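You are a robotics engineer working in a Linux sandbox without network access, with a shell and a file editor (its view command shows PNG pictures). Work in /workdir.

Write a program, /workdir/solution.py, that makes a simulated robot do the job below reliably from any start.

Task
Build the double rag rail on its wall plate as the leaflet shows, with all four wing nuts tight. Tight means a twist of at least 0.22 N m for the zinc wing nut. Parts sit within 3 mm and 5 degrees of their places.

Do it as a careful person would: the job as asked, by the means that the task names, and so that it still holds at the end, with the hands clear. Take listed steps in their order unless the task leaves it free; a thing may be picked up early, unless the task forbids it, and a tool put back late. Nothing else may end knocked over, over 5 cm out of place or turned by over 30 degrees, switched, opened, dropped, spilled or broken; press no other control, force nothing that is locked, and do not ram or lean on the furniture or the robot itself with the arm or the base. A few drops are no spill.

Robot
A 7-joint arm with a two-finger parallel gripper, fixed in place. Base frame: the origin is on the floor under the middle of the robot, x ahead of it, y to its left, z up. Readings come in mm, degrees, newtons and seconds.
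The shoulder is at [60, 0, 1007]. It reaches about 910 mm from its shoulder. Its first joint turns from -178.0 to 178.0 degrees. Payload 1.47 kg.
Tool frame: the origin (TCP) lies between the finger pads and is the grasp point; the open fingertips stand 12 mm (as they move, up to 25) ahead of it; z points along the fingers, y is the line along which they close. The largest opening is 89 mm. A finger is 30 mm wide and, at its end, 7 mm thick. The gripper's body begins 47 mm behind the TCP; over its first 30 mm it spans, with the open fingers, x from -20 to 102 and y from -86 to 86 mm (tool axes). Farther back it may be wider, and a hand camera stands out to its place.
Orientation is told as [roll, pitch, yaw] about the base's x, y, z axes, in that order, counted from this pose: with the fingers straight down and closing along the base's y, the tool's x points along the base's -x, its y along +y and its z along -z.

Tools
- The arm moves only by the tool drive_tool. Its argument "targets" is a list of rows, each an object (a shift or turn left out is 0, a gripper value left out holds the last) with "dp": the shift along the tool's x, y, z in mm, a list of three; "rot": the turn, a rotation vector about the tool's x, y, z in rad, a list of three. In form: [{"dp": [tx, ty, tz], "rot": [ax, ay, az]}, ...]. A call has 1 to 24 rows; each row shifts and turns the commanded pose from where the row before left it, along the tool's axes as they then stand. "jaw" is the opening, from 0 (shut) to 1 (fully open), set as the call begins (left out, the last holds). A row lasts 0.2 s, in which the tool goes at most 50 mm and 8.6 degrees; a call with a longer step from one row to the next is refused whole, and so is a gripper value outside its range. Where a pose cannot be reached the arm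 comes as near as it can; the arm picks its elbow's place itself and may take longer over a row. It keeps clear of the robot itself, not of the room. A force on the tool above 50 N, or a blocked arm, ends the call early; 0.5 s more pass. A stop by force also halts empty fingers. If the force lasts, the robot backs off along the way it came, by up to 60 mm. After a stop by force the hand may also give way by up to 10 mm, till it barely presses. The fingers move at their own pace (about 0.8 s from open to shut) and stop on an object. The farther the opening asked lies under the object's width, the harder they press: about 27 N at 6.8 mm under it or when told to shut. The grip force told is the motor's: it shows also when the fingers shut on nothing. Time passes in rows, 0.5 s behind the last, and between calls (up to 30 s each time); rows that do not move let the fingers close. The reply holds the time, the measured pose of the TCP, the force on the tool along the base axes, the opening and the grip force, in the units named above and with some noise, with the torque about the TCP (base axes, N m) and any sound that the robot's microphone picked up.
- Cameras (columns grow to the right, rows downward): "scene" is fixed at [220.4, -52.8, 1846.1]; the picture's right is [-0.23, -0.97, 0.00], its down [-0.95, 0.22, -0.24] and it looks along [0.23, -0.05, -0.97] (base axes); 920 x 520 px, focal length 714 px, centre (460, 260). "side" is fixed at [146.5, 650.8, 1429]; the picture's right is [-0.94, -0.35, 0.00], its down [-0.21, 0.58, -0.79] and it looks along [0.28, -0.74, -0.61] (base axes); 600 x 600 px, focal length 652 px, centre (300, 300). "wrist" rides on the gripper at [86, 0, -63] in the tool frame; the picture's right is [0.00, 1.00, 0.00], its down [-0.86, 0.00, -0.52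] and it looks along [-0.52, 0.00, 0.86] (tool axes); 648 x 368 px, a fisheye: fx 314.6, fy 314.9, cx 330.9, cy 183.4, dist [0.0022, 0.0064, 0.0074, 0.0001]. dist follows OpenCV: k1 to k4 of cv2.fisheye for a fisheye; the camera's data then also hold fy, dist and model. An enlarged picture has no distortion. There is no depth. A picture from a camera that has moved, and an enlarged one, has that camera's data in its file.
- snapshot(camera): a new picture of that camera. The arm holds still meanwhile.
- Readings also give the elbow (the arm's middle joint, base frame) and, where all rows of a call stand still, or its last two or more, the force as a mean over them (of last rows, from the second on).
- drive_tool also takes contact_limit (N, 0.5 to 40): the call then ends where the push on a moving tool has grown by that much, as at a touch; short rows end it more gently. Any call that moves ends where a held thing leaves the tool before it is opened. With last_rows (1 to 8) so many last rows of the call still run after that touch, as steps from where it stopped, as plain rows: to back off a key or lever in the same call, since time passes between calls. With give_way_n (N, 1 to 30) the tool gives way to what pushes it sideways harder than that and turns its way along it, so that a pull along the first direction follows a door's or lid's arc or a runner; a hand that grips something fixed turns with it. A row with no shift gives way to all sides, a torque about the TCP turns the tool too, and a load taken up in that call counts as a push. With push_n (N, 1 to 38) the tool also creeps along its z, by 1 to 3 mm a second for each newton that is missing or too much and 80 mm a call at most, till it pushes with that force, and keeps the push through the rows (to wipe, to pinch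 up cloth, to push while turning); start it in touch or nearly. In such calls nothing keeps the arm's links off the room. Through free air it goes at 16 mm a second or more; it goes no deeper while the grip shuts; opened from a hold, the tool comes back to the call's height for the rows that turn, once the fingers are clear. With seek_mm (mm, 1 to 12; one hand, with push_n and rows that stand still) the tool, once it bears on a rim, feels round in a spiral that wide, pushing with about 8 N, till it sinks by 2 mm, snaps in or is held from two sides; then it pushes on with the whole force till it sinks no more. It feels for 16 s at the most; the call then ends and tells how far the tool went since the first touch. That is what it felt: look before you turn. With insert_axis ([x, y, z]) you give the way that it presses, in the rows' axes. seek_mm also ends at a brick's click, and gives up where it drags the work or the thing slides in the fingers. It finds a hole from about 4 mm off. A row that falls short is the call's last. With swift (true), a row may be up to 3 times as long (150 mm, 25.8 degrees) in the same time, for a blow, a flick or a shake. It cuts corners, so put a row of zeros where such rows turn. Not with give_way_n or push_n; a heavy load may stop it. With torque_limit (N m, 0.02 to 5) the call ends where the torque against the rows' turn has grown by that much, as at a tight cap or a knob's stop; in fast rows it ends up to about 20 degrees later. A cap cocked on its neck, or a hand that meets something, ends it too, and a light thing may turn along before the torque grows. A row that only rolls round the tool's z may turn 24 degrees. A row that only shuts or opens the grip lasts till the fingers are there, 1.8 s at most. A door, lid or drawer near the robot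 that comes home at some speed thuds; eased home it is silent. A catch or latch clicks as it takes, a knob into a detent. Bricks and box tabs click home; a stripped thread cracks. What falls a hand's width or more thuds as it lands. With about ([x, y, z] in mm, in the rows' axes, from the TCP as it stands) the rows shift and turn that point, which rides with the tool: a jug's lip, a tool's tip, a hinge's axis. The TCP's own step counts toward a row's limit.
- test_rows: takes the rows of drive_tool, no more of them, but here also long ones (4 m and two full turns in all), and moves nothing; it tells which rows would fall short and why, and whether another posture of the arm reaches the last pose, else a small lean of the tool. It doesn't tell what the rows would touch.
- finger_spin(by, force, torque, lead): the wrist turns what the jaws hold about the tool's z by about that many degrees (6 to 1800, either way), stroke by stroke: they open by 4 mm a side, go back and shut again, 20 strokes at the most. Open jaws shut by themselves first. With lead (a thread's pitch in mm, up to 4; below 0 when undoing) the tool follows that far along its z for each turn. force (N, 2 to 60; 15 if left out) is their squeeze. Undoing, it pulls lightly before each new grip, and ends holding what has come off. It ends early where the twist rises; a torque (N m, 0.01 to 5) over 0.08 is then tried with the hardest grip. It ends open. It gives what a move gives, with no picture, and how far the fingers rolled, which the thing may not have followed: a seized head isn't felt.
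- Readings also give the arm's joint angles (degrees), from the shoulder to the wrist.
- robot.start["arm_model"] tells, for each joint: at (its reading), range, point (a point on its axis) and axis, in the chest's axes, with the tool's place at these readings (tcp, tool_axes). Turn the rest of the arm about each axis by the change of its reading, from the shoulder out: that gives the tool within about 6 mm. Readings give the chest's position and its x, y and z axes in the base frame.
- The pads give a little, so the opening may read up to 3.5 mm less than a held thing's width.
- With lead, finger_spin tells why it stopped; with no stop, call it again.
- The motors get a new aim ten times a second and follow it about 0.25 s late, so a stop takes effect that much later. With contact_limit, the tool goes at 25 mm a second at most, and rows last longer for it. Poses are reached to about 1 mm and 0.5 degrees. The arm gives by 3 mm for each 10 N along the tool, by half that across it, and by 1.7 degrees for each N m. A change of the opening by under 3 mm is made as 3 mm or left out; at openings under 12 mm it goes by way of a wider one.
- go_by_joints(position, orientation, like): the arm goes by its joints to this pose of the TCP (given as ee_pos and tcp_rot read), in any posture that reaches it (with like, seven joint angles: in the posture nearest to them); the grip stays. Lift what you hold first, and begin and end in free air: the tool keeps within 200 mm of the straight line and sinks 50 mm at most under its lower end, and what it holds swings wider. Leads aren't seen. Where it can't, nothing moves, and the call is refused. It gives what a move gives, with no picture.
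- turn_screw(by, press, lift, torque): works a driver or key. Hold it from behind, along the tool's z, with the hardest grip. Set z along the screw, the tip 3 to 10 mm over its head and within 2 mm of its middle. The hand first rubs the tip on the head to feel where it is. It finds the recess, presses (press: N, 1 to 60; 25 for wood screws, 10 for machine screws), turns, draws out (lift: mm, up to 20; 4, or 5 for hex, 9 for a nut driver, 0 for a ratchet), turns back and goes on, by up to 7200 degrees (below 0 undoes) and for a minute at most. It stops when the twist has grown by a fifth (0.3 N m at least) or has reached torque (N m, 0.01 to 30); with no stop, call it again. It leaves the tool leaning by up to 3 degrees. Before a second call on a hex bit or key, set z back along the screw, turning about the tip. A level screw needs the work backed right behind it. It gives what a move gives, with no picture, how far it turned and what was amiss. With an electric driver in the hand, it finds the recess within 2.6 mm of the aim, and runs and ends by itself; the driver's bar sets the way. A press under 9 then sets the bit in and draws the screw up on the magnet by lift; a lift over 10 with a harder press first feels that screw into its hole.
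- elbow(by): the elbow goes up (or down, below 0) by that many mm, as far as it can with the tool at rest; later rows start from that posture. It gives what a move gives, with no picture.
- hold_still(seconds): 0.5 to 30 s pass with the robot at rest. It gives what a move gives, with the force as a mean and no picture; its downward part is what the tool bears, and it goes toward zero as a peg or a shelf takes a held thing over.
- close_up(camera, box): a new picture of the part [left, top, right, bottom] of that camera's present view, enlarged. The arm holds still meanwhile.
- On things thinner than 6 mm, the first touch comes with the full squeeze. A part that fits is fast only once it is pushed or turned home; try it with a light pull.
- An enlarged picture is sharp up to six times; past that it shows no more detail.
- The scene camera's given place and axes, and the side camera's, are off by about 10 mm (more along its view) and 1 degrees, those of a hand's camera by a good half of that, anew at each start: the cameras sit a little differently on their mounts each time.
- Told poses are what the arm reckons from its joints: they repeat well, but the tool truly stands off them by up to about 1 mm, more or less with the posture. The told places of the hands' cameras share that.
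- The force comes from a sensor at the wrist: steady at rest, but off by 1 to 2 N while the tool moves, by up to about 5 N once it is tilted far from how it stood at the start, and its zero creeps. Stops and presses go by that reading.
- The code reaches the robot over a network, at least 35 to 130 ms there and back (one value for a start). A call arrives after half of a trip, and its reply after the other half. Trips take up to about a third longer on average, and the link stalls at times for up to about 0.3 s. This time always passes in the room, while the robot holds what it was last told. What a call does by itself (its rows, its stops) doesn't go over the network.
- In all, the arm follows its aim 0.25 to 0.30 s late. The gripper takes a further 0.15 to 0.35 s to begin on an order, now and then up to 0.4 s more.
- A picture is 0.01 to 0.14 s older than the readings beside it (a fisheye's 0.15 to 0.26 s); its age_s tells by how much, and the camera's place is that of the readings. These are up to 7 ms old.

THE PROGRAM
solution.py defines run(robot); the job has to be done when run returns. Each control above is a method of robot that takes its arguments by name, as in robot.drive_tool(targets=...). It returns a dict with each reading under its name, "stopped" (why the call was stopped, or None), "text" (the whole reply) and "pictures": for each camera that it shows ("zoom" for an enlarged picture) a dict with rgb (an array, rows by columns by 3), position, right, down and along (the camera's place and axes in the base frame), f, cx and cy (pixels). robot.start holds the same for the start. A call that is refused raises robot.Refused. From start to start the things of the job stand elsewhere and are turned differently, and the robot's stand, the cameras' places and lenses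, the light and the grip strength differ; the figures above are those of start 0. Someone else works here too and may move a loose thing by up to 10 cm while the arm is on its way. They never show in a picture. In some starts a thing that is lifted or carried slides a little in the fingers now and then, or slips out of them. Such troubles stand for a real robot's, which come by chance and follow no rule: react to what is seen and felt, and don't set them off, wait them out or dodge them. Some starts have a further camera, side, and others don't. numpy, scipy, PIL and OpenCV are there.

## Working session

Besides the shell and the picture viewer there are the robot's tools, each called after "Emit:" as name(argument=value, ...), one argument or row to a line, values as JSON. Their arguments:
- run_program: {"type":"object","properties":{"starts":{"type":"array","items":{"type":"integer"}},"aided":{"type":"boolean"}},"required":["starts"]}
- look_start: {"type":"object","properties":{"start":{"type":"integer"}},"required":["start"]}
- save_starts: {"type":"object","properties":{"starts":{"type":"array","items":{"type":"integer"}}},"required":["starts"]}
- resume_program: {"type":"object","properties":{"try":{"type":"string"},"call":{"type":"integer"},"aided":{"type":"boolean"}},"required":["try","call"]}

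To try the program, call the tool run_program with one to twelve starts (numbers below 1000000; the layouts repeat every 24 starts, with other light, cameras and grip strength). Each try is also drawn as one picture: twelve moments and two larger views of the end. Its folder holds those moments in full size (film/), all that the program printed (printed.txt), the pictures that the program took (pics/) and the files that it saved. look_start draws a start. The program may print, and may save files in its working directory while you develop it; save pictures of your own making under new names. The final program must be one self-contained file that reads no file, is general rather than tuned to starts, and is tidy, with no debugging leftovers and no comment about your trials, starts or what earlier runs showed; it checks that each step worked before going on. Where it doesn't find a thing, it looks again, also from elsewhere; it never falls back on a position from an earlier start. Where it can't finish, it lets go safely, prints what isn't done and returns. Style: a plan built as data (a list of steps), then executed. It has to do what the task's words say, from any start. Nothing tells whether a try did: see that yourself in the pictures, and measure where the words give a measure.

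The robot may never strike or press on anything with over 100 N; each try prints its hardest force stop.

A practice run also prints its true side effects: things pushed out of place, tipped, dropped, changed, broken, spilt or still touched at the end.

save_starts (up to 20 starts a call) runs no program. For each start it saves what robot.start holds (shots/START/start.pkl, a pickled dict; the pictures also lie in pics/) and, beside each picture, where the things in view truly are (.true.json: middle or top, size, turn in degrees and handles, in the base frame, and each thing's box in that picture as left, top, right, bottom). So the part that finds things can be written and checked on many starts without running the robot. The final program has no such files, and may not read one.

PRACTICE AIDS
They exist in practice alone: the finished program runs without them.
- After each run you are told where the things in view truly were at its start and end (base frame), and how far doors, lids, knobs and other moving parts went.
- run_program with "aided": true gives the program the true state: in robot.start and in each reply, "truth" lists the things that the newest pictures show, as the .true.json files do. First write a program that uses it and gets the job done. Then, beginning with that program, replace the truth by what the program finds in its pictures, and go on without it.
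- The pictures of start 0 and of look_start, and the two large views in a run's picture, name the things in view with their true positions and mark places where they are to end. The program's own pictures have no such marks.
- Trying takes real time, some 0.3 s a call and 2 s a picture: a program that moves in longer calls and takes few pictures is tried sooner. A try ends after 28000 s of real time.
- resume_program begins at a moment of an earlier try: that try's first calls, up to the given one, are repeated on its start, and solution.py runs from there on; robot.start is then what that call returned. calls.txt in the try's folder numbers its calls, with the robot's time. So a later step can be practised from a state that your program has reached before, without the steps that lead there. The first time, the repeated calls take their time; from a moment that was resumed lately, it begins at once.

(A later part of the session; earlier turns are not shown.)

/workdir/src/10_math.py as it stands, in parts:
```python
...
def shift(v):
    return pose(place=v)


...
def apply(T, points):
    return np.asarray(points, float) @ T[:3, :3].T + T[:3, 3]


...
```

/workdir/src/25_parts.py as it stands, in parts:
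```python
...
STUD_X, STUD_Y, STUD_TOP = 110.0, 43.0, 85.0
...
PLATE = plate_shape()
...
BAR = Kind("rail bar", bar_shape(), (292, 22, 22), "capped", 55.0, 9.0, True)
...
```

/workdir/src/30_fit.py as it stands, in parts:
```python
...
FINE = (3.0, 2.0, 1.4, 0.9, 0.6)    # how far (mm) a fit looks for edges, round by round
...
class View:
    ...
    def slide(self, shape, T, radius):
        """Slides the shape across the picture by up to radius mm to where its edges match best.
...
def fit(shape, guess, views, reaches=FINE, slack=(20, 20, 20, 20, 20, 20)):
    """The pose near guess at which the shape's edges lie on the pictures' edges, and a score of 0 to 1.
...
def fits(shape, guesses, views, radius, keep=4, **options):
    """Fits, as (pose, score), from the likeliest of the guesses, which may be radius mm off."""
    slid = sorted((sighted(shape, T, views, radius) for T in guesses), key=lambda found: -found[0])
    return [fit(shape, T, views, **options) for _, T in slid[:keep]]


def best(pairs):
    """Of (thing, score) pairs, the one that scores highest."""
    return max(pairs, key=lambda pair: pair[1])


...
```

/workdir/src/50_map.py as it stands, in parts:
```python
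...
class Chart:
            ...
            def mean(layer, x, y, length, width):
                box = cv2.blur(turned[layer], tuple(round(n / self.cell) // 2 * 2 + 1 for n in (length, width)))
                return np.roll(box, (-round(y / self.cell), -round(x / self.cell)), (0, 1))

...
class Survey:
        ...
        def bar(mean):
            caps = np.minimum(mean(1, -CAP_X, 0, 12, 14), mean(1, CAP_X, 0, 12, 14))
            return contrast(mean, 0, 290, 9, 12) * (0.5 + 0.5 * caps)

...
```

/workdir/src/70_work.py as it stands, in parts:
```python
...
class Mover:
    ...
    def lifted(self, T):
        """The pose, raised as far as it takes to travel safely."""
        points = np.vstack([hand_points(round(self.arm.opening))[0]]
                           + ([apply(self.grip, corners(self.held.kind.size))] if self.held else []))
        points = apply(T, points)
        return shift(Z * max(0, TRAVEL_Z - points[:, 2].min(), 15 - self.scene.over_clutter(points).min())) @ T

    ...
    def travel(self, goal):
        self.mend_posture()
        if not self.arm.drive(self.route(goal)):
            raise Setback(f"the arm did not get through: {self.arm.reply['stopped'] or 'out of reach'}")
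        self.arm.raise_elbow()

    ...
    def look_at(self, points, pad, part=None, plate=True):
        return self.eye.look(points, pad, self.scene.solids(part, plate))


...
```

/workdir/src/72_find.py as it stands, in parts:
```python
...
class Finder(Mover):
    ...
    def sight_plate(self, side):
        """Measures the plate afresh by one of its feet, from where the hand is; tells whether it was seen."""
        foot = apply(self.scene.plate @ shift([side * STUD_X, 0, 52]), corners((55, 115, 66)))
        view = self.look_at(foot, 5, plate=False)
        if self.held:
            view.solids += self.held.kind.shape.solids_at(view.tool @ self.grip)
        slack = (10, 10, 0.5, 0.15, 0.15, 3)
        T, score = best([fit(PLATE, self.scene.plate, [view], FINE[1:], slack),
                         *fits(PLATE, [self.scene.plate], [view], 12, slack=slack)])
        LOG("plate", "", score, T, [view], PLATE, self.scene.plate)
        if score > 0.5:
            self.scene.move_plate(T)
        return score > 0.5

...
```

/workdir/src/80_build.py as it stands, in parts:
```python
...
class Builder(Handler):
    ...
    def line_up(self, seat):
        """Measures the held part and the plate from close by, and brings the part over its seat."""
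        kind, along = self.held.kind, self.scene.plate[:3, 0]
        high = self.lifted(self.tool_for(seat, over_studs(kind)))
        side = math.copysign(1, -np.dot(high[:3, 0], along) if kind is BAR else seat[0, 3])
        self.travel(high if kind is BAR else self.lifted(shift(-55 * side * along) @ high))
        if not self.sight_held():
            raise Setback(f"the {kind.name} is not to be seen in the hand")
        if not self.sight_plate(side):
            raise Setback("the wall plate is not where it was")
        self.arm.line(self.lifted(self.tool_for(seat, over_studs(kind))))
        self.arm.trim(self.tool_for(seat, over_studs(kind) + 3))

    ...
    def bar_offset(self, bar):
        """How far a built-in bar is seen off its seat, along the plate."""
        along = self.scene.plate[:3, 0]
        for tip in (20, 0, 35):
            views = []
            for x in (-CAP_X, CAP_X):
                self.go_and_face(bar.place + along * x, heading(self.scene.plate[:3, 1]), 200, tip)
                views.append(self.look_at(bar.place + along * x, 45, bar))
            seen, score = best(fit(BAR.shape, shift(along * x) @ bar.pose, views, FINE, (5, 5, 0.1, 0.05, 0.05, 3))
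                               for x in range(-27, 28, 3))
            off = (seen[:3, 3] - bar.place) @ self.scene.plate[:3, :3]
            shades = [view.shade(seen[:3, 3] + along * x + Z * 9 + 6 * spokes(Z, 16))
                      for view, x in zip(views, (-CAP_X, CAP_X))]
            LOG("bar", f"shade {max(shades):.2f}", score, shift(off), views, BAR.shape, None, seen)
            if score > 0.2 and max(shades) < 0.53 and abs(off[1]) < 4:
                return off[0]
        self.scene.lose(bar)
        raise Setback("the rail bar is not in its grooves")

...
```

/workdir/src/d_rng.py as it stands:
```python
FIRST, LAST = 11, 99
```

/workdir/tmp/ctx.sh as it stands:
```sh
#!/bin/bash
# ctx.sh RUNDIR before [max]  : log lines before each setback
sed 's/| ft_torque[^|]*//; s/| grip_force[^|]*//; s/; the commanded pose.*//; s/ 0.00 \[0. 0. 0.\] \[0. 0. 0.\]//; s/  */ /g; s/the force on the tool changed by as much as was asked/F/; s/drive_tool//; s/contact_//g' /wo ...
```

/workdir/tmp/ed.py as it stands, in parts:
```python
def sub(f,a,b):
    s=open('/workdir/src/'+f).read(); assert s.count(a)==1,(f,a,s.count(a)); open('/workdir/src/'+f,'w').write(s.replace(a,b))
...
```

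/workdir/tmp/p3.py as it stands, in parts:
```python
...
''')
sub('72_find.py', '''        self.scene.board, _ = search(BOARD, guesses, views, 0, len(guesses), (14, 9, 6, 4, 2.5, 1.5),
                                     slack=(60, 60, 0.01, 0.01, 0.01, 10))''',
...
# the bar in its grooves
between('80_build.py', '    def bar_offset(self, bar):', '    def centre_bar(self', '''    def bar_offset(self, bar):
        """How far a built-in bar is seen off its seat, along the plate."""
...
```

```bash
cd /workdir; cat src/85_nut.py src/88_plan.py src/45_eye.py src/d_full.py; cat tmp/sum.sh; tmp/sum.sh 035 | cut -c1-200
```

```text
# ---------------------------------------------------------------------------
# The wing nuts
# ---------------------------------------------------------------------------

SPIN_OPENING = 46.0     # the fingers swing clear of the wings
HUB_GRIP = 17.5         # how high the TCP stands over the middle of a nut held by its hub
CAUGHT = 9.5            # a nut that stands less high over its seat has dropped onto the thread
SNUG, TIGHT = 0.12, 0.36    # N m


class Fitter(Builder):
    def move_nuts_aside(self):
        """Brings nuts that would be hard to get at beside the finished rail to a free place."""
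        scene = self.scene
        rail = [Part(kind, scene.plate @ seats(kind, spot)[0], True) for kind in KIT for spot in SPOTS[kind].values()]
        for _ in range(8):
            shut_in = (nut for nut in scene.loose(NUT) if box_distance(nut.place[None], scene.plate, PLATE_SIZE) < 90
                       and not grasps(replace(scene, parts=rail), self.arm, nut, [], AWKWARD, 1))
            if not any(self.make_room(nut) for nut in shut_in):
                return

    def nut_is_upright(self):
        return (angle_between(self.grip[:3, 2], -Z) < 5 and abs(self.grip[0, 3]) < 6) or None

    def swing_room(self, spot):
        """The lowest and the highest heading of the camera between which to turn the nut at this spot."""
        place = apply(self.scene.plate, [*spot, NUT.level + HUB_GRIP + 2])
        angles = self.radial(place) + np.arange(-160, 161, 10)
        hand = hand_points(round(SPIN_OPENING))[0]
        costs = [self.arm.strain(T) + max(0, 40 - self.scene.over_clutter(apply(T, hand)).min()) / 25
                 for T in (upright_tool(place, angle) for angle in angles)]
        return cheapest((max(costs[i:i + n + 1]) + np.mean(costs[i:i + n + 1]) / 10 + extra, angles[[i, i + n]])
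                        for n, extra in ((18, 0), (9, 0.3)) for i in range(len(angles) - n))[0]

    def camera_heading(self):
        """Counted on from straight out, so that it does not wrap within the wrist's range."""
        return self.radial(self.arm.aim[:3, 3]) + self.arm.polar(self.arm.aim)[5]

    def screw(self, by, step, axis=None, **options):
        """Turns the tool clockwise round an upright axis, following the thread down; tells whether it got there."""
        start = self.arm.aim
        axis = start[:3, 3] if axis is None else axis
        return self.arm.drive([shift(-Z * THREAD_PITCH * angle / 360) @ turn(-Z * angle, axis) @ start
                               for angle in np.linspace(0, by, 1 + math.ceil(by / step))[1:]], **options)

    def start_nut(self, spot):
        """Sets a nut on a stud and gives it its first turn; a light pull tells that it has caught."""
        for nut in self.scene.loose(NUT):       # one may be on the stud already
            nut.built = nut.upright and norm(nut.place - apply(self.scene.plate, [*spot, NUT.level + 4])) < 7
        if self.scene.built_at(NUT, spot):
            return
        arm = self.arm
        low, high = self.swing_room(spot)
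        self.fetch(NUT, self.nut_is_upright)
        wings = (inv(self.scene.plate) @ upright_tool(None, high) @ self.grip)[:3, 0]
        seat = shift([*spot, NUT.level]) @ turn(Z * heading(wings))
        for offset in FEELERS:
            aim = shift(offset) @ seat
            self.line_up(aim)
            if angle_between(self.grip[:3, 2], -Z) > 10:
                break
            self.lower(self.tool_for(aim, 5), slow=20, limit=4.0)
            height = arm.pose[2, 3] - self.tool_for(aim)[2, 3]
            LOG("touch", f"{low:.0f} {high:.0f}", height, inv(self.scene.plate @ seat) @ arm.pose @ self.grip)
            if height < CAUGHT:
                self.screw(high - low, 8.0, (arm.aim @ self.grip)[:3, 3], torque_limit=SNUG)
            caught = not self.comes_free(3.0)
            LOG("pull", f"{arm.opening}", caught, inv(self.scene.plate @ seat) @ arm.pose @ self.grip)
            self.check_grip()
            if caught:
                self.let_go(6.0, built=True)
                return
        raise Setback("the wing nut does not catch the thread")

    def sight_nut(self, nut, spot, camera_heading):
        """Looks from just above how high a nut stands on its stud and how it is turned; returns its height."""
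        seat = self.scene.plate @ shift([*spot, NUT.level])
        above = upright_tool(seat[:3, 3] + Z * (HUB_GRIP + 45), camera_heading)
        self.travel(self.lifted(above))
        self.arm.jaws(SPIN_OPENING)
        self.sight_plate(math.copysign(1, spot[0]))
        seat = self.scene.plate @ shift([*spot, NUT.level])
        view = self.look_at(seat[:3, 3] + Z * 4, 26, nut)
        guesses = [seat @ shift(Z * z) @ turn(Z * yaw) for z in (1, 4, 7) for yaw in range(0, 180, 12)]
        seen, score = best(fits(NUT.shape, guesses, [view], 0, 10, slack=(0.4, 0.4, 4, 0.5, 0.5, 15)))
        LOG("nut", "", score, inv(seat) @ seen, [view], NUT.shape, None, seen)
        if score < FAIR_FIT:
            self.scene.lose(nut)
            raise Setback("the wing nut is not on its stud")
        height = seen[2, 3] - seat[2, 3]
        nut.pose = shift(seat[:3, 3] + Z * height) @ turn(Z * heading(seen[:3, 0]))
        return height

    def regrip(self, nut, low, high):
        """Swings the open fingers back and shuts them on a nut: on its hub if there is room, else on its wing tips."""
        arm, wings = self.arm, heading(nut.pose[:3, 0])
        hub, either = (high + 5 - (high + 5 - wings) % period for period in (180, 90))
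        place = nut.place * [1, 1, 0] + Z * (max(nut.place[2], self.scene.plate[2, 3] + NUT.level + 1.5) + HUB_GRIP)
        start, goal = self.camera_heading(), hub if hub > low + 30 else either
        arm.reckon()
        above = place + Z * 16 if arm.aim[2, 3] > place[2] + 16 else place
        arm.drive(straight(arm.aim, upright_tool(above, start), 15.0) + [
            upright_tool(above, angle) for angle in np.linspace(start, goal, 2 + int(abs(goal - start) / 24))[1:]])
        if above is not place:
            arm.trim(upright_tool(above, goal))
            if self.lower(upright_tool(place, goal), limit=5.0) > 2:
                raise Setback("the fingers met something beside the wing nut")
        zero = arm.reply["ft_torque"][2]
        arm.jaws(0)
        if arm.opening < 10:
            raise Setback("the fingers missed the wing nut")
        return zero

    def stroke(self, nut, low, zero, snug):
        """Turns a gripped nut on, briskly while it runs free. Returns the last twist felt."""
        arm, twist = self.arm, 0.0
        start = self.camera_heading()
        slow_until = start - 30 if snug else math.inf
        while twist < TIGHT and self.camera_heading() > low + 2:
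            if self.camera_heading() > slow_until:
                self.screw(4, 2)
            else:
                far = nut.place[2] > self.scene.plate[2, 3] + NUT.level + 2.5
                if not self.screw(self.camera_heading() - low, 24 if far else 12, torque_limit=SNUG):
                    slow_until = self.camera_heading() - 20
            twist = arm.reply["ft_torque"][2] - zero
            if twist > TIGHT:
                arm.rest()
                twist = min(twist, arm.reply["ft_torque"][2] - zero)
            if twist > SNUG:
                slow_until = self.camera_heading() - 20
            LOG("stroke", f"w {arm.opening} F {arm.reply['contact_force']} h {self.camera_heading():.0f} nut {nut.place[2] - self.scene.plate[2, 3] - NUT.level:.1f} tool {arm.pose[2, 3] - self.scene.plate[2, 3] - NUT.level - HUB_GRIP:.1f}", twist, shift(arm.pose[:3, 3] - nut.place))
        by = start - self.camera_heading()
        nut.pose = shift(-Z * THREAD_PITCH * by / 360) @ turn(-Z * by, nut.place) @ nut.pose
        return twist

    def tighten(self, spot):
        """Runs a nut down its stud and tightens it until the wrist feels twist enough."""
        if not self.scene.built_at(NUT, spot):
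            self.start_nut(spot)
        nut = self.scene.built_at(NUT, spot)
        low, high = self.swing_room(spot)
        height = self.sight_nut(nut, spot, np.clip(self.camera_heading(), low, high))
        twist = TIGHT if height < 2.0 else 0.0
        for _ in range(math.ceil((max(height, 0) + 2.5) / THREAD_PITCH * 360 / (high - low)) + 2):
            twist = self.stroke(nut, low, self.regrip(nut, low, high), twist > SNUG)
            self.arm.jaws(SPIN_OPENING)
            if twist >= TIGHT:
                break
        else:
            raise Setback("the wing nut does not come tight")
        if self.sight_nut(nut, spot, self.camera_heading()) > 3.0:
            raise Setback("the wing nut is fast, but stands too high")


# ---------------------------------------------------------------------------
# The plan
# ---------------------------------------------------------------------------

TRIES = 8

PLAN = [
    ("find the wall plate and the parts", Fitter.get_bearings),
    ("move aside the wing nuts that the rail would shut in", Fitter.move_nuts_aside),
    *((f"put on the {side} spacer block", Fitter.install, SPACER, spot) for side, spot in FEET.items()),
    *((f"put on the {side} lower saddle", Fitter.install, SADDLE, spot) for side, spot in FEET.items()),
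    *((f"lay in the {row} rail bar", Fitter.install, BAR, spot) for row, spot in GROOVES.items()),
    *((f"put on the {side} upper clamp", Fitter.install, CLAMP, spot) for side, spot in FEET.items()),
    *((f"put on the {side} steel strap", Fitter.install, STRAP, spot) for side, spot in FEET.items()),
    *((f"centre the {row} rail bar", Fitter.centre_bar, spot) for row, spot in GROOVES.items()),
    *((f"screw on the {stud} wing nut", Fitter.tighten, spot) for stud, spot in STUDS.items()),
    *((f"check that the {stud} wing nut is still tight", Fitter.tighten, spot) for stud, spot in STUDS.items()),
]


def carry_out(fitter, name, action, *arguments):
    """Tries a step until it works, with a new look at the table after each setback; tells whether it did."""
    fitter.tried.clear()
    for attempt in range(TRIES):
        try:
            if attempt:
                fitter.recover()
            action(fitter, *arguments)
            return True
        except (Setback, fitter.arm.robot.Refused) as trouble:
            print(f"Could not {name}: {trouble}.")
            LOG("!!!", f"{name}: {trouble}", 0, np.eye(4))
    return False


def run(robot):
    fitter = Fitter(robot)
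    steps = list(PLAN)
    try:
        while steps and carry_out(fitter, *steps[0]):
            del steps[0]
    finally:
        fitter.stand_clear()
        print("Not done: " + "; ".join(step[0] for step in steps) + "." if steps else
              "The rag rail is built, and all four wing nuts are tight.")
# ---------------------------------------------------------------------------
# The camera on the hand
# ---------------------------------------------------------------------------

class Eye:
    """Takes enlarged wrist pictures, and knows where the camera sits on the tool."""

    def __init__(self, arm):
        self.arm = arm
        self.lens = arm.robot.start["pictures"]["wrist"]
        self.told_mount = self.mount = inv(arm.pose) @ camera_pose(self.lens)

    def fisheye_pixel(self, slope):
        t = math.atan(norm(slope))
        bent = t * (1 + sum(k * t ** (2 * i + 2) for i, k in enumerate(self.lens["dist"])))
        return [self.lens["cx"], self.lens["cy"]] + unit(slope) * bent * [self.lens["f"], self.lens["fy"]]

    def look(self, points, pad, solids=()):
        """A view that takes in the points and pad mm round them."""
        self.arm.rest()
        tool = self.arm.pose
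        q = apply(inv(tool @ self.mount), np.atleast_2d(points))
        depth = np.maximum(q[:, 2:], 30.0)
        low, high = ((q[:, :2] - pad) / depth).min(0), ((q[:, :2] + pad) / depth).max(0)
        middle, half = (low + high) / 2, np.array([max(*(high - low) / 2, 0.17), 0])
        height, width = self.lens["rgb"].shape[:2]
        left = int(np.clip(self.fisheye_pixel(middle - half)[0], 0, width - 60))
        right = int(np.clip(self.fisheye_pixel(middle + half)[0], left + 60, width))
        row = int(np.clip(self.fisheye_pixel(middle)[1], 4, height - 4))
        picture = self.arm.robot.close_up(camera="wrist", box=[left, row - 4, right, row + 4])["pictures"]["zoom"]
        return View(picture, tool, self.mount, [*hand_shape(self.arm.opening).solids_at(tool), *solids])

    def station(self, point, distance, camera_heading, lean=(0, 0, 0)):
        """The tool's pose from which the camera has the point straight ahead."""
        T = turn(lean) @ upright_tool(None, camera_heading)
        return shift(point - apply(T @ self.mount, Z * distance)) @ T

    def overhead(self, point, distance, camera_heading):
        """The station from which the camera looks straight down."""
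        lean = np.cross(bearing(camera_heading), Z) * angle_between(self.mount[:3, 2], Z)
        return self.station(point, distance, camera_heading, lean)

    def calibrate(self, sightings, marks):
        """Sets the camera's mount so that all sightings of one thing at rest agree.

        A sighting is (the tool's pose, the thing's pose in the camera's frame), and marks are points
        of the thing. Returns the thing's pose and how far each sighting is off it.
        """
        first = sightings[0][0] @ self.mount @ sightings[0][1]

        def misses(x):
            mount, places = moved(self.told_mount, x[:6]), apply(moved(first, x[6:]), marks)
            return np.array([apply(tool @ mount @ seen, marks) - places for tool, seen in sightings])

        def residuals(x):
            return np.concatenate([misses(x).ravel(), x[:6] / [10, 10, 10, 1.5, 1.5, 1.5]])

        x = least_squares(residuals, np.zeros(12), loss="soft_l1", f_scale=0.5).x
        self.mount = moved(self.told_mount, x[:6])
        return moved(first, x[6:]), norm(misses(x), axis=2).mean(1)


_run, _carry = run, carry_out
def carry_out(fitter, name, action, *arguments):
    ok = _carry(fitter, name, action, *arguments)
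    i = [s[0] for s in PLAN].index(name)
    SAY('#####', i, name, ok, 't', DEV['t'], 'cpu', round(time.process_time()))
    if ok: CHECKPOINT(fitter, str(i))
    return ok
def run(robot):
    try:
        _run(Counted(robot))
    except Exception:
        SAY(traceback.format_exc()); print(traceback.format_exc()[-400:])
#!/bin/bash
# short summary of a run's logs
for d in /workdir/runs/$1*; do echo "== $(basename $d) $(grep '#####' $d/log.txt | tail -1 | cut -c7-120) | touches $(grep ' touch ' $d/log.txt | awk '{printf "%s ", $7}')"; grep -E '!!!|Traceback|Error|pressed' $d/log.txt | sed 's/ 0.00 \[.*//' | cut -c1-170; done
== 035_start50 21 check that the far right wing nut is still tight True t 2118.2 cpu 206 | touches 7.85 8.15 8.02 8.26 
151 c677 t963 !!! screw on the far left wing nut: the wing nut has rolled
157 c724 t1039 !!! screw on the far left wing nut: the wing nut turned in the fingers
166 c780 t1122 !!! screw on the far left wing nut: the wing nut has rolled
268 c1156 t1788 !!! screw on the far right wing nut: the arm did not get through: stopped in row 7: the held thing left the tool; the commanded pose is now the measured o
== 035_start51 21 check that the far right wing nut is still tight True t 1855.6 cpu 143 | touches 8.38 7.96 7.76 8.32 
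 59 c307 t421 !!! lay in the far rail bar: the rail bar slipped out of the fingers
== 035_start52 21 check that the far right wing nut is still tight True t 2008.0 cpu 189 | touches 8.28 8.03 7.84 7.80 
 83 c414 t574 !!! put on the left upper clamp: the wall plate is not where it was
 92 c470 t651 !!! put on the left upper clamp: the fingers missed the upper clamp
== 035_start55 21 check that the far right wing nut is still tight True t 1711.0 cpu 115 | touches 8.21 7.90 7.95 8.16 
231 c921 t1328 !!! screw on the far right wing nut: the wing nut has rolled
== 035_start56 21 check that the far right wing nut is still tight True t 2310.2 cpu 332 | touches 8.31 7.92 8.14 8.22 
124 c639 t983 !!! screw on the near left wing nut: the wing nut has rolled
222 c967 t1535 !!! screw on the near right wing nut: the fingers met something beside the wing nut
281 c1182 t1889 !!! screw on the far right wing nut: the fingers met something beside the wing nut
== 035_start57 21 check that the far right wing nut is still tight True t 2079.1 cpu 246 | touches 8.20 7.95 7.87 7.92 
 31 c206 t295 !!! put on the right spacer block: the fingers missed the spacer block
163 c705 t1003 !!! screw on the far left wing nut: the fingers missed the wing nut
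== 035_start58 8 put on the left upper clamp False t 1134.1 cpu 139 | touches 
 82 c403 t558 !!! put on the left upper clamp: the wall plate is not where it was
 95 c467 t641 !!! put on the left upper clamp: the wall plate is not where it was
107 c531 t724 !!! put on the left upper clamp: the wall plate is not where it was
119 c591 t803 !!! put on the left upper clamp: the wall plate is not where it was
131 c660 t892 !!! put on the left upper clamp: the wall plate is not where it was
143 c720 t971 !!! put on the left upper clamp: the wall plate is not where it was
155 c783 t1052 !!! put on the left upper clamp: the wall plate is not where it was
167 c847 t1134 !!! put on the left upper clamp: the wall plate is not where it was
== 035_start61 21 check that the far right wing nut is still tight True t 2114.0 cpu 250 | touches 7.97 7.74 7.63 7.82 
224 c913 t1397 !!! screw on the near right wing nut: the wing nut slipped out of the fingers
== 035_start62 21 check that the far right wing nut is still tight True t 2087.7 cpu 257 | touches 8.10 7.79 8.00 7.98 
 40 c245 t325 !!! put on the left lower saddle: the lower saddle slipped out of the fingers
122 c594 t761 !!! screw on the near left wing nut: the wing nut turned in the fingers
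179 c847 t1186 !!! screw on the far left wing nut: the arm did not get through: stopped in row 12: the held thing left the tool; the commanded pose is now the measured on
236 c1066 t1553 !!! screw on the near right wing nut: the arm did not get through: stopped in row 9: the arm was blocked (arm near the robot's body); the commanded pose i
== 035_start66 21 check that the far right wing nut is still tight True t 1711.6 cpu 154 | touches 10.22 7.77 7.47 8.06 
== 035_start69 21 check that the far right wing nut is still tight True t 1956.2 cpu 159 | touches 8.12 7.66 8.34 7.62 
 45 c260 t392 !!! put on the right lower saddle: the fingers missed the lower saddle
== 035_start72 21 check that the far right wing nut is still tight True t 2009.9 cpu 203 | touches 8.18 8.01 7.47 8.36 
157 c660 t920 !!! screw on the far left wing nut: the fingers missed the wing nut
202 c839 t1217 !!! screw on the near right wing nut: the wing nut slipped out of the fingers
```

```bash
cd /workdir; ls runs/035_start62 | grep -v '^L' | head -40; ls runs/035_start62/film; ls runs/035_start62/pics | sed -n '1,5p'; ls runs/035_start62/pics | grep -E '10[67]' ; grep -h twisted runs/035_start62/log.txt | cut -c1-200; cat src/10_math.py
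```

```text
calls.txt
film
film.png
log.txt
pics
printed.txt
solution.py
state_0.pkl
state_1.pkl
state_10.pkl
state_11.pkl
state_12.pkl
state_13.pkl
state_14.pkl
state_15.pkl
state_16.pkl
state_17.pkl
state_18.pkl
state_19.pkl
state_2.pkl
state_20.pkl
state_21.pkl
state_3.pkl
state_4.pkl
state_5.pkl
state_6.pkl
state_7.pkl
state_8.pkl
state_9.pkl
00_0s.png
01_49s.png
02_109s.png
03_184s.png
04_296s.png
05_470s.png
06_721s.png
07_894s.png
08_1102s.png
09_1374s.png
10_1783s.png
11_2091s.png
000_scene.json
000_scene.png
000_side.json
000_side.png
000_wrist.json
import contextlib
import functools
import itertools
import math
from dataclasses import dataclass, field, replace

import cv2
import numpy as np
from scipy.optimize import least_squares
from scipy.spatial.transform import Rotation

# ---------------------------------------------------------------------------
# Vectors and poses (mm and degrees; a pose is a 4x4 matrix)
# ---------------------------------------------------------------------------

X, Y, Z = np.eye(3)
inv = np.linalg.inv
norm = np.linalg.norm


def unit(v):
    return v / np.maximum(norm(v, axis=-1, keepdims=True), 1e-12)


def wrap(angle):
    return (angle + 180.0) % 360.0 - 180.0


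def heading(v):
    return math.degrees(math.atan2(v[1], v[0]))


def angle_between(a, b):
    return math.degrees(math.atan2(norm(np.cross(a, b)), np.dot(a, b)))


def pose(axes=None, place=None):
    T = np.eye(4)
    if axes is not None:
        T[:3, :3] = axes
    if place is not None:
        T[:3, 3] = place
    return T


def shift(v):
    return pose(place=v)


def turn(rotation_vector, about=None):
    """Rotation by a vector in degrees, round the origin or round a point."""
    T = pose(Rotation.from_rotvec(rotation_vector, degrees=True).as_matrix())
    return T if about is None else shift(about) @ T @ shift(-np.asarray(about))


def rotation_of(T):
    return Rotation.from_matrix(T[:3, :3]).as_rotvec(degrees=True)


def frame(place, z, x):
    """Pose with that z axis and an x axis as near to x as can be."""
    z = unit(np.asarray(z, float))
    y = unit(np.cross(z, x))
    return pose(np.column_stack([np.cross(y, z), y, z]), place)


def apply(T, points):
    return np.asarray(points, float) @ T[:3, :3].T + T[:3, 3]


def bearing(angle):
    return turn(Z * angle)[:3, 0]
```

```bash
cd /workdir; tmp/ctx.sh 035_start52 5 2 | cut -c1-220; echo; sed -n '/^ 83 /,/^ 97 /p' runs/035_start52/log.txt | cut -c1-200; echo; grep -h " plate " runs/035*/log.txt | awk '{print $5}' | sort -n | awk '{a[NR]=$1} END{print NR, a[1], a[int(NR*0.02)], a[int(NR*0.05)], a[int(NR*0.1)], a[int(NR*0.5)]}'; for s in 50 51 52 55 56 57 61 62 66 69 72; do echo "$s: $(grep -h ' plate  ' runs/035_start$s/log.txt | awk '{printf "%s ", $5}')"; done | cut -c1-260
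```

```text
 78 c399 t554 hover upper clamp 0.70 [194.6 507. 756.7] [ 0.4 -1. 121.8] moved [ 0. 0. -0.1] [ 0.3 0.2 -0.1]
 79 c405 t564 shut width 25.8 force 27.8 [-0.1, -0.4, 0.1] 0.00 [ 0. -0.8 24.9] [-179.7 -0.1 0.9]

 83 c414 t574 !!! put on the left upper clamp: the wall plate is not where it was 0.00 [0. 0. 0.] [0. 0. 0.]
 84 c418 t578 held upper clamp 0.71 [-0.6 -0.  25.8] [-179.2    0.6   -0.2] moved [-0.  0.  0.] [-0. -0.  0.]
 85 c419 t578 berth [450.  54. 782.  -0.  -1.  75.] 0.00 [324.5 364.  756.5] [  0.  -0. 129.]
   call 425 drive_tool {'contact_limit': np.float64(3.06683245589122)} t: 592.0 | ee_pos: [324.2, 364.4, 781.4] | tcp_rot: [0.9, 0.0, -51.3] | contact_force: [-0.2, -0.4, 0.4] | ft_torque: [0.08, -0.0
   call 426 drive_tool {'contact_limit': np.float64(3.06683245589122)} t: 593.5 | ee_pos: [324.3, 364.5, 781.4] | tcp_rot: [0.8, 0.0, -51.4] | contact_force: [-0.2, -0.5, 0.2] | ft_torque: [0.04, -0.0
 86 c426 t594 short  -0.85 [324.9 364.2 755.7] [ -0.2   0.  129. ]
 87 c451 t622 plate  0.61 [445.5 417.7 748.1] [  0.1   0.1 -44.9] moved [ 0.1  2.  -0.1] [ 0.  0. -1.]
 88 c459 t631 examine upper clamp 0.61 [324.6 365.  756.9] [  0.1  -0.8 128.9]
 89 c460 t631 grasp open 38 width 26 bite 7.0 polar [451.  54. 782.   0.  -1.  75.] 0.00 [ 0.  -0.  25.3] [180.   0.   0.]
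 90 c464 t640 hover upper clamp 0.71 [324.8 364.9 756.8] [  0.5  -1.3 128.8] moved [ 0.2 -0.1 -0.2] [ 0.5  0.1 -0.1]
 91 c468 t648 shut width 0.0 force 22.9 [-0.4, -0.6, -0.2] 0.00 [-0.1 -0.  25.8] [179.7   0.2  -1.1]
 92 c470 t651 !!! put on the left upper clamp: the fingers missed the upper clamp 0.00 [0. 0. 0.] [0. 0. 0.]
 93 c493 t677 plate  0.69 [445.4 417.9 748.5] [  0.1   0.  -44.9] moved [-0.   0.2  0.4] [-0. -0. -0.]
 94 c501 t686 examine upper clamp 0.72 [364.9 300.6 756.6] [ -0.2  -0.5 129.8]
 95 c502 t686 grasp open 38 width 26 bite 7.0 polar [428.  45. 782.  -0.  -0.  85.] 0.00 [ 0.  -0.  25.3] [180.   0.  -0.]
 96 c506 t694 hover upper clamp 0.73 [365.1 300.5 756.5] [  0.3  -1.  129.7] moved [ 0.2 -0.  -0.2] [ 0.5  0.2 -0.1]
 97 c510 t703 shut width 25.8 force 27.8 [-0.3, -0.3, 0.4] 0.00 [-0.1 -0.2 25.8] [179.7   0.   -0.8]

396 put put wall 0.60 0.72
50: 0.76 0.75 0.73 0.74 0.68 0.74 0.69 0.75 0.71 0.73 0.87 0.69 0.77 0.78 0.76 0.79 0.79 0.92 0.73 0.69 0.74 0.85 0.77 0.67 0.84 0.79 0.82 0.78 0.73 0.74 0.83 0.89 0.77 0.79 
51: 0.75 0.72 0.69 0.70 0.73 0.65 0.74 0.68 0.69 0.68 0.71 0.86 0.69 0.75 0.78 0.84 0.73 0.68 0.66 0.83 0.69 0.83 0.74 0.84 0.74 0.68 0.74 0.86 0.89 0.75 0.76 
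52: 0.71 0.69 0.65 0.72 0.65 0.51 0.47 0.61 0.69 0.66 0.66 0.61 0.68 0.80 0.66 0.70 0.73 0.81 0.65 0.72 0.68 0.83 0.63 0.78 0.70 0.81 0.70 0.64 0.64 0.71 0.82 0.69 0.71 
55: 0.71 0.69 0.70 0.64 0.67 0.73 0.62 0.71 0.60 0.69 0.85 0.66 0.79 0.69 0.88 0.70 0.66 0.69 0.86 0.73 0.66 0.83 0.76 0.80 0.79 0.72 0.72 0.84 0.84 0.73 0.76 
56: 0.75 0.74 0.72 0.75 0.68 0.79 0.68 0.74 0.70 0.71 0.70 0.85 0.70 0.74 0.73 0.89 0.71 0.71 0.74 0.75 0.85 0.72 0.70 0.82 0.78 0.83 0.75 0.72 0.72 0.82 0.89 0.78 0.79 
57: 0.72 0.75 0.73 0.72 0.72 0.69 0.83 0.69 0.72 0.70 0.70 0.83 0.69 0.77 0.76 0.80 0.85 0.68 0.74 0.76 0.88 0.72 0.86 0.77 0.81 0.77 0.69 0.70 0.78 0.88 0.76 0.78 
61: 0.70 0.69 0.67 0.67 0.68 0.63 0.60 0.68 0.66 0.63 0.79 0.63 0.71 0.73 0.82 0.69 0.72 0.64 0.71 0.81 0.63 0.79 0.69 0.80 0.72 0.67 0.70 0.81 0.83 0.71 0.72 
62: 0.75 0.72 0.73 0.69 0.76 0.76 0.78 0.65 0.69 0.71 0.69 0.68 0.71 0.81 0.69 0.78 0.73 0.76 0.85 0.68 0.73 0.73 0.75 0.83 0.70 0.80 0.71 0.84 0.78 0.68 0.70 0.80 0.87 0.75 0.72 
66: 0.72 0.74 0.73 0.76 0.67 0.73 0.73 0.71 0.68 0.71 0.81 0.68 0.71 0.71 0.79 0.75 0.66 0.71 0.86 0.64 0.78 0.76 0.85 0.69 0.85 0.74 0.90 0.85 0.76 0.73 
69: 0.79 0.72 0.76 0.73 0.71 0.72 0.75 0.73 0.72 0.63 0.75 0.76 0.68 0.71 0.79 0.85 0.74 0.78 0.70 0.83 0.69 0.78 0.73 0.78 0.85 0.73 0.72 0.77 0.84 0.73 0.74 
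72: 0.72 0.67 0.70 0.71 0.69 0.76 0.68 0.69 0.63 0.69 0.85 0.66 0.77 0.74 0.70 0.90 0.67 0.71 0.69 0.71 0.86 0.69 0.83 0.70 0.84 0.77 0.67 0.72 0.83 0.87 0.72 0.72 
```

```bash
cd /workdir; f=runs/035_start56/log.txt; for n in 124 222 281; do l=$(grep -n "^$n c" $f | cut -d: -f1); sed -n "$((l-7)),$((l+7))p" $f | cut -c1-215; echo ...; done
```

```text
##### 12 centre the far rail bar True t 964.1 cpu 199
== checkpoint 12 call 625
121 c633 t972 bar shade 0.27 0.44 [-0.7  0.4  0. ] [0. 0. 0.]
##### 13 centre the near rail bar True t 971.8 cpu 199
== checkpoint 13 call 633
122 c634 t972 grasp open 49 width 37 bite 7.0 polar [585. -38. 776.   0.  -0. 152.] 0.00 [-4.5 -0.  19. ] [-69.2  70.  -68.5]
123 c639 t983 hover wing nut 0.45 [ 526.2 -362.1  757.1] [  23.4 -112.6 -113.4] moved [ 2.3  0.8 -0. ] [-0.1  0.6  0.5]
124 c639 t983 !!! screw on the near left wing nut: the wing nut has rolled 0.00 [0. 0. 0.] [0. 0. 0.]
125 c641 t986 twisted [116.6, -30.5, -149.0, 95.8, -17.9, 58.7, -140.8] 0.00 [ 521.5 -358.3  874.2] [ -97.5 -151.3    0.1]
126 c643 t991 untwisted [-37.8, 19.3, 0.0, 66.9, 0.0, 93.7, -152.2] 0.00 [ 502.1 -342.6 1120. ] [ 97.5 151.2  -0.1]
127 c665 t1019 plate  0.70 [510.7 -69.7 749.1] [  0.1  -0.1 -90.2] moved [-0.1 -0.1  0.1] [ 0. -0. -0.]
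128 c673 t1032 examine wing nut 0.58 [660.9 230.7 745.9] [  5.1 156.2  88.4]
129 c681 t1050 examine wing nut 0.52 [ 526.4 -362.2  757. ] [   8.3 -110.8 -102.4]
130 c682 t1050 grasp open 45 width 37 bite 4.0 polar [579. -37. 774.   0.  -0. 152.] 0.00 [-12.5   0.   16.8] [-56.3  75.8 -57.4]
131 c686 t1070 hover wing nut 0.66 [ 525.7 -361.6  756.9] [   7.6 -109.8 -103. ] moved [-0.7  0.6 -0. ] [ 0.6  0.7 -0.2]
...
219 c957 t1516 nut  0.67 [-0.  -0.   0.7] [ -0.1   0.2 105.2]
##### 15 screw on the far left wing nut True t 1515.6 cpu 247
== checkpoint 15 call 957
220 c958 t1516 grasp open 45 width 37 bite 4.0 polar [269.  31. 770.   3.  20. -21.] 0.00 [ 0.8  0.8 23.6] [88.4 73.6 50.8]
221 c962 t1526 hover wing nut 0.63 [285.5 133.5 748. ] [-78.6  52.6 -53.6] moved [ 0.2 -0.1  0. ] [ 1.2 -0.6 -0.1]
   call 965 drive_tool {'contact_limit': np.float64(5.210100716628343)} t: 1532.1 | ee_pos: [292.9, 137.6, 774.0] | tcp_rot: [4.4, -19.7, -170.6] | contact_force: [-0.8, -0.3, 0.3] | ft_torque: [-0.02, 0.06, -0.02] 
   call 966 drive_tool {'contact_limit': np.float64(5.210100716628343)} t: 1533.5 | ee_pos: [293.4, 137.8, 774.0] | tcp_rot: [4.3, -19.6, -170.5] | contact_force: [0.2, 0.1, -0.3] | ft_torque: [0.0, 0.03, 0.03] | gr
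222 c967 t1535 !!! screw on the near right wing nut: the fingers met something beside the wing nut 0.00 [0. 0. 0.] [0. 0. 0.]
223 c991 t1562 plate  0.71 [510.2 -69.1 749.2] [  0.1  -0.1 -90.1] moved [0.2 0.  0.1] [ 0. -0. -0.]
224 c1000 t1575 examine wing nut 0.51 [285.3 133.5 748. ] [57.1 85.5 84. ]
225 c1001 t1575 grasp open 45 width 37 bite 4.75 polar [647.  22. 765.   0.  -0.  65.] 0.00 [-8.9  0.  19. ] [-45.   46.7 -80.6]
226 c1005 t1587 hover wing nut 0.59 [660.8 230.3 745.9] [  5.8 155.9  88.4] moved [-0.1 -0.4  0.1] [ 0.1  0.  -0.5]
   call 1008 drive_tool {'contact_limit': np.float64(3.5)} t: 1594.5 | ee_pos: [661.1, 238.5, 763.4] | tcp_rot: [0.0, -0.2, -93.0] | contact_force: [0.1, -0.3, 0.5] | ft_torque: [0.07, 0.01, 0.03] | gripper_width: 4
227 c1009 t1596 shut width 38.1 force 28.5 [-0.7, -0.6, 2.8] 0.00 [-8.4  0.2 18.2] [-45.3  46.6 -80. ]
228 c1013 t1601 held wing nut 0.58 [-7.9 -0.1 17.6] [-47.3  47.6 -81. ] moved [ 0.5 -0.3 -0.6] [-1.3  1.7 -1. ]
...
278 c1170 t1870 nut  0.69 [-0.   0.1  0.7] [-0.   0.1 79.4]
##### 16 screw on the near right wing nut True t 1869.5 cpu 290
== checkpoint 16 call 1170
279 c1171 t1870 grasp open 45 width 37 bite 4.0 polar [269.  31. 770.   3.  20. -21.] 0.00 [ 0.9  0.8 23.6] [-76.7  93.2 -66.6]
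280 c1175 t1878 hover wing nut 0.63 [285.4 133.7 748. ] [57.1 84.9 84.5] moved [ 0.1  0.2 -0. ] [ 0.5 -0.4 -0.1]
   call 1180 drive_tool {'contact_limit': np.float64(5.210100716628343)} t: 1886.0 | ee_pos: [293.2, 137.8, 774.1] | tcp_rot: [4.4, -19.6, -171.2] | contact_force: [-0.8, -0.7, 0.6] | ft_torque: [0.11, -0.05, -0.02]
   call 1181 drive_tool {'contact_limit': np.float64(5.210100716628343)} t: 1887.3 | ee_pos: [293.3, 138.0, 774.1] | tcp_rot: [4.4, -19.6, -171.2] | contact_force: [-0.6, -0.6, 0.2] | ft_torque: [0.09, -0.04, -0.01]
281 c1182 t1889 !!! screw on the far right wing nut: the fingers met something beside the wing nut 0.00 [0. 0. 0.] [0. 0. 0.]
282 c1206 t1915 plate  0.72 [509.5 -68.7 749.1] [  0.1  -0.1 -90.4] moved [-0.6 -0.2  0.1] [-0.  0. -0.]
283 c1215 t1929 examine wing nut 0.51 [285.5 133.8 748. ] [57.5 85.8 84.3]
284 c1216 t1929 grasp open 49 width 37 bite 7.0 polar [259.  31. 767.   0.  -0. -21.] 0.00 [ 3.6  0.8 19. ] [-63.1  77.3 -78.7]
285 c1220 t1941 hover wing nut 0.54 [285.4 133.6 748. ] [55.9 84.8 84.6] moved [-0.1 -0.2  0. ] [-0.2 -1.7 -0. ]
286 c1226 t1952 shut width 37.2 force 26.9 [-0.4, -1.0, 0.4] 0.00 [ 3.9  0.3 18.7] [-64.5  78.6 -78.4]
287 c1230 t1957 held wing nut 0.68 [ 3.8  0.8 18.8] [-63.7  77.9 -77.5] moved [-0.1  0.4  0.1] [ 0.8 -0.7  0.7]
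288 c1231 t1957 berth [ 401.   30.  776.    4.   -0. -102.] 0.00 [406.4 200.  756.9] [91.6 24.6 22.9]
...
```

```bash
cd /workdir; grep -h -E " cap | bar shade" runs/035*/log.txt | awk '{$1="";$2="";$3="";print}' | cut -c1-60 | paste - - - | cut -c1-200 | head -45
```

```text
   cap unmoved 0.90 0.90 [-1.9 0.1 1.5] [0. 0. 0.]	   cap unmoved 0.92 0.92 [-2.1 0.1 1.6] [0. 0. 0.]	   bar shade 0.31 0.42 [-0.5 0. 0. ] [0. 0. 0.]
   cap unmoved 0.93 0.92 [-2.1 0.1 1.5] [0. 0. 0.]	   cap unmoved 0.89 0.89 [-2. 0.1 1.6] [0. 0. 0.]	   bar shade 0.33 0.49 [-0.8 0.3 -0. ] [0. 0. 0.]
   bar shade 0.25 0.46 [-1.7 0.5 0. ] [0. 0. 0.]	   bar shade 0.23 0.42 [0.5 0.4 0. ] [0. 0. 0.]	   bar shade 0.21 0.45 [-0.6 0. 0. ] [0. 0. 0.]
   cap unmoved 0.87 0.89 [-2.8 -0.2 1.1] [0. 0. 0.]	   cap unmoved 0.84 0.84 [-3. 0.1 1.1] [0. 0. 0.]	   bar shade 0.34 0.44 [-0.4 0.3 -0.1] [0. 0. 0.]
   cap unmoved 0.89 0.89 [-2.5 0.1 1.2] [0. 0. 0.]	   cap unmoved 0.90 0.90 [-2.6 0.1 1.2] [0. 0. 0.]	   bar shade 0.32 0.45 [-1. 0. -0.] [0. 0. 0.]
   bar shade 0.26 0.45 [-1.1 -0.5 -0. ] [0. 0. 0.]	   bar shade 0.24 0.45 [-2.3 -0.5 -0. ] [0. 0. 0.]	   bar shade 0.24 0.45 [ 0. 0.3 -0. ] [0. 0. 0.]
   cap unmoved 0.85 0.85 [-3.2 0.4 1.8] [0. 0. 0.]	   cap unmoved 0.87 0.87 [-3.3 0.4 1.8] [0. 0. 0.]	   bar shade 0.34 0.35 [-0.2 0.6 0. ] [0. 0. 0.]
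   cap unmoved 0.89 0.89 [-3.5 0.4 1.6] [0. 0. 0.]	   cap unmoved 0.87 0.87 [-3.6 0.4 1.6] [0. 0. 0.]	   bar shade 0.31 0.44 [-0.2 0.7 0. ] [0. 0. 0.]
   bar shade 0.23 0.42 [-1.3 0.4 0. ] [0. 0. 0.]	   bar shade 0.22 0.36 [1.8 0.1 0. ] [0. 0. 0.]	   bar shade 0.23 0.41 [ 0.2 -0.7 0. ] [0. 0. 0.]
   cap unmoved 0.90 0.90 [-2.7 -0.1 0.7] [0. 0. 0.]	   cap unmoved 0.89 0.89 [-2.7 -0.1 0.7] [0. 0. 0.]	   bar shade 0.32 0.45 [-0.6 -0.6 -0. ] [0. 0. 0.]
   cap unmoved 0.90 0.90 [-2.6 0. 1. ] [0. 0. 0.]	   cap unmoved 0.90 0.90 [-2.8 -0. 1. ] [0. 0. 0.]	   bar shade 0.30 0.42 [ 0.1 -0.3 -0.1] [0. 0. 0.]
   bar shade 0.23 0.40 [-0.5 0. -0. ] [0. 0. 0.]	   bar shade 0.21 0.38 [-0. 0.4 -0. ] [0. 0. 0.]	   cap unmoved 0.90 0.90 [-1.2 -0.1 0.9] [0. 0. 0.]
   cap unmoved 0.88 0.88 [-2. -0.1 1.2] [0. 0. 0.]	   bar shade 0.33 0.49 [-0.2 0.1 -0. ] [0. 0. 0.]	   cap unmoved 0.90 0.90 [-1.4 -0. 0.4] [0. 0. 0.]
   cap unmoved 0.88 0.88 [-2.2 -0. 0.7] [0. 0. 0.]	   bar shade 0.31 0.49 [-0.1 -0.4 -0. ] [0. 0. 0.]	   bar shade 0.29 0.40 [-1.5 0.2 0. ] [0. 0. 0.]
   bar shade 0.28 0.47 [-0.8 0. 0. ] [0. 0. 0.]	   bar shade 0.27 0.44 [-0.7 0.4 0. ] [0. 0. 0.]	   cap unmoved 0.95 0.94 [-0.9 0.1 0.7] [0. 0. 0.]
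   cap unmoved 0.94 0.93 [-1.2 0.1 0.9] [0. 0. 0.]	   bar shade 0.36 0.47 [0.4 0.7 0. ] [0. 0. 0.]	   cap unmoved 0.95 0.94 [-1.3 0.1 1. ] [0. 0. 0.]
   cap unmoved 0.96 0.95 [-1.5 0.1 1. ] [0. 0. 0.]	   bar shade 0.32 0.45 [ 0.4 0. -0.1] [0. 0. 0.]	   bar shade 0.33 0.46 [ 1. -0.1 0. ] [0. 0. 0.]
   bar shade 0.28 0.43 [ 0.5 -0.1 -0.1] [0. 0. 0.]	   cap unmoved 0.91 0.91 [-2.2 0.1 1.2] [0. 0. 0.]	   cap unmoved 0.88 0.88 [-1.9 0.1 1. ] [0. 0. 0.]
   bar shade 0.37 0.42 [0. 0.5 0. ] [0. 0. 0.]	   cap unmoved 0.88 0.88 [-2.4 0.1 0.7] [0. 0. 0.]	   cap unmoved 0.89 0.89 [-1.9 0.1 0.5] [0. 0. 0.]
   bar shade 0.32 0.35 [-0.5 -0.4 0. ] [0. 0. 0.]	   cap unmoved 0.88 0.88 [-3.1 -0. 1.3] [0. 0. 0.]	   cap unmoved 0.88 0.88 [-3.7 0.1 1.5] [0. 0. 0.]
   bar shade 0.32 0.31 [ 0.2 0.3 -0. ] [0. 0. 0.]	   cap unmoved 0.82 0.82 [-1.5 0.1 0.8] [0. 0. 0.]	   cap unmoved 0.83 0.83 [-2.6 0.1 1.2] [0. 0. 0.]
   bar shade 0.35 0.39 [0.6 0.3 0. ] [0. 0. 0.]	   bar shade 0.24 0.38 [-0.1 0.2 0. ] [0. 0. 0.]	   bar shade 0.24 0.30 [ 0.7 -0.2 -0. ] [0. 0. 0.]
   cap unmoved 0.88 0.88 [-2.8 0. 1.7] [0. 0. 0.]	   cap unmoved 0.88 0.88 [-3. 0. 1.7] [0. 0. 0.]	   bar shade 0.33 0.38 [-0.9 0.7 0. ] [0. 0. 0.]
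   cap unmoved 0.88 0.88 [-2.5 0.1 1.6] [0. 0. 0.]	   cap unmoved 0.89 0.89 [-3.2 0.1 1.8] [0. 0. 0.]	   bar shade 0.32 0.37 [0.3 0.5 0. ] [0. 0. 0.]
   bar shade 0.22 0.44 [-0.8 0.2 -0. ] [0. 0. 0.]	   bar shade 0.21 0.45 [-1.7 0.5 0. ] [0. 0. 0.]	   bar shade 0.21 0.32 [ 1. 0.2 -0. ] [0. 0. 0.]
   cap unmoved 0.86 0.86 [-2.3 -0.5 1.1] [0. 0. 0.]	   cap unmoved 0.90 0.90 [-3.7 -0.5 1.5] [0. 0. 0.]	   bar shade 0.34 0.48 [ 0.4 0.3 -0. ] [0. 0. 0.]
   cap unmoved 0.90 0.90 [-1.7 -0.7 1. ] [0. 0. 0.]	   cap unmoved 0.90 0.90 [-2.5 -0.7 1.2] [0. 0. 0.]	   bar shade 0.34 0.46 [ 0.4 0. -0. ] [0. 0. 0.]
   bar shade 0.28 0.39 [ 0.2 -0.2 0. ] [0. 0. 0.]	   bar shade 0.25 0.45 [ 0.3 -0.8 0. ] [0. 0. 0.]	   cap unmoved 0.92 0.92 [-1.8 -0.1 1.2] [0. 0. 0.]
   cap unmoved 0.89 0.89 [-2. -0.1 1.2] [0. 0. 0.]	   bar shade 0.30 0.29 [-0.4 0.8 0. ] [0. 0. 0.]	   cap unmoved 0.91 0.91 [-1.9 -0.1 1.5] [0. 0. 0.]
   cap unmoved 0.89 0.89 [-2.7 -0.1 1.7] [0. 0. 0.]	   bar shade 0.30 0.38 [-0.1 -0. 0. ] [0. 0. 0.]	   bar shade 0.20 0.31 [0.4 0.7 0. ] [0. 0. 0.]
   bar shade 0.19 0.33 [0.2 0.7 0. ] [0. 0. 0.]	   cap unmoved 0.71 0.71 [1.3 0.9 0.1] [0. 0. 0.]	   cap unmoved 0.88 0.88 [-3.3 0.9 1.3] [0. 0. 0.]
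   bar shade 0.35 0.42 [-0.2 -0. -0. ] [0. 0. 0.]	   cap unmoved 0.90 0.90 [-3.2 0.8 0.8] [0. 0. 0.]	   cap unmoved 0.87 0.87 [-3.5 0.8 0.9] [0. 0. 0.]
   bar shade 0.30 0.42 [-0.3 -0.7 -0.1] [0. 0. 0.]	   bar shade 0.24 0.40 [-1.1 0.6 -0. ] [0. 0. 0.]	   bar shade 0.24 0.40 [-0.9 0.6 -0.1] [0. 0. 0.]
```

```bash
cd /workdir; rm -rf src_bak5; cp -r src src_bak5; cat tmp/ed.py; cd tmp; cat > p1.py <<'EOF'
from ed import *
sub('72_find.py', '''        slack = (10, 10, 0.5, 0.15, 0.15, 3)
        T, score = best([fit(PLATE, self.scene.plate, [view], FINE[1:], slack),
                         *fits(PLATE, [self.scene.plate], [view], 12, slack=slack)])
''', '''        known, slack = self.scene.plate, (10, 10, 0.5, 0.15, 0.15, 3)
        sight, (_, slid) = foot.mean(0) - view.camera[:3, 3], view.slide(PLATE, known, 12)
        slid = shift(sight * (known[2, 3] - slid[2, 3]) / sight[2]) @ slid      # the plate keeps its height
        T, score = fit(PLATE, known, [view], FINE[1:], slack)
        other, better = fit(PLATE, slid, [view], FINE, slack)
        if better > score + 0.03:
            T, score = other, better
''')
sub('80_build.py', '''        side = math.copysign(1, -np.dot(high[:3, 0], along) if kind is BAR else seat[0, 3])
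        self.travel(high if kind is BAR else self.lifted(shift(-55 * side * along) @ high))
''', '''        side = math.copysign(1, np.dot(high[:3, 0], along) if kind is BAR else seat[0, 3])
        aside = -55 * side * along      # so that a foot shows beside a block, or before the fingers
        if kind is BAR:
            aside = (apply(self.scene.plate, X * side * STUD_X) - apply(high, [25, 0, 85])) * [1, 1, 0]
        self.travel(self.lifted(shift(aside) @ high))
''')
sub('80_build.py', '''                views.append(self.look_at(bar.place + along * x, 45, bar))
''', '''                self.sight_plate(math.copysign(1, x))
                views.append(self.look_at(bar.place + along * x, 45, bar))
''')
EOF
python3 p1.py; cd ..; cat mkr.sh mkd.sh src/d_res.py; echo "FIRST, LAST = 6, 9" > src/d_rng.py; ./mkr.sh runs/035_start58 5 d_full.py d_rng.py d_res.py
```

```text
def sub(f,a,b):
    s=open('/workdir/src/'+f).read(); assert s.count(a)==1,(f,a,s.count(a)); open('/workdir/src/'+f,'w').write(s.replace(a,b))
def between(f,a,b,new):
    """replace from the start of a up to (not including) b"""
    s=open('/workdir/src/'+f).read(); i=s.index(a); j=s.index(b,i) if b else len(s); open('/workdir/src/'+f,'w').write(s[:i]+new+s[j:])
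#!/bin/bash
# mkr.sh RUN TAG files...
cd /workdir; python3 - "$1" "$2" <<'P'
import sys,zlib,base64,pickle,glob
d=glob.glob(f'runs/{sys.argv[1]}*')[0]
b=open(f'{d}/state_{sys.argv[2]}.pkl','rb').read(); print(d,'call',pickle.loads(b)['calls'])
open('src/dev_state.py','w').write('import zlib\nSTATE = pickle.loads(zlib.decompress(base64.b64decode(%r)))\n'%base64.b64encode(zlib.compress(b)).decode())
P
shift; shift; ./mkd.sh dev_state.py "$@"
#!/bin/bash
cd /workdir; ./mk.sh $(cd src; ls [1-8][0-9]_*.py) dev_log.py "$@"
def run(robot):
    B = RESTORE(Fitter, Counted(robot), STATE)
    try:
        for step in PLAN[FIRST:LAST]:
            if not carry_out(B, *step): break
        B.stand_clear()
    except Exception:
        SAY(traceback.format_exc()); print(traceback.format_exc()[-400:])Traceback (most recent call last):
  File "<stdin>", line 2, in <module>
IndexError: list index out of range
```

```bash
cd /workdir; echo "FIRST, LAST = 6, 10" > src/d_rng.py; ./mkr.sh 035_start58 5 d_full.py d_rng.py d_res.py; python3 -c "import solution"
```

```text
runs/035_start58 call 311
```

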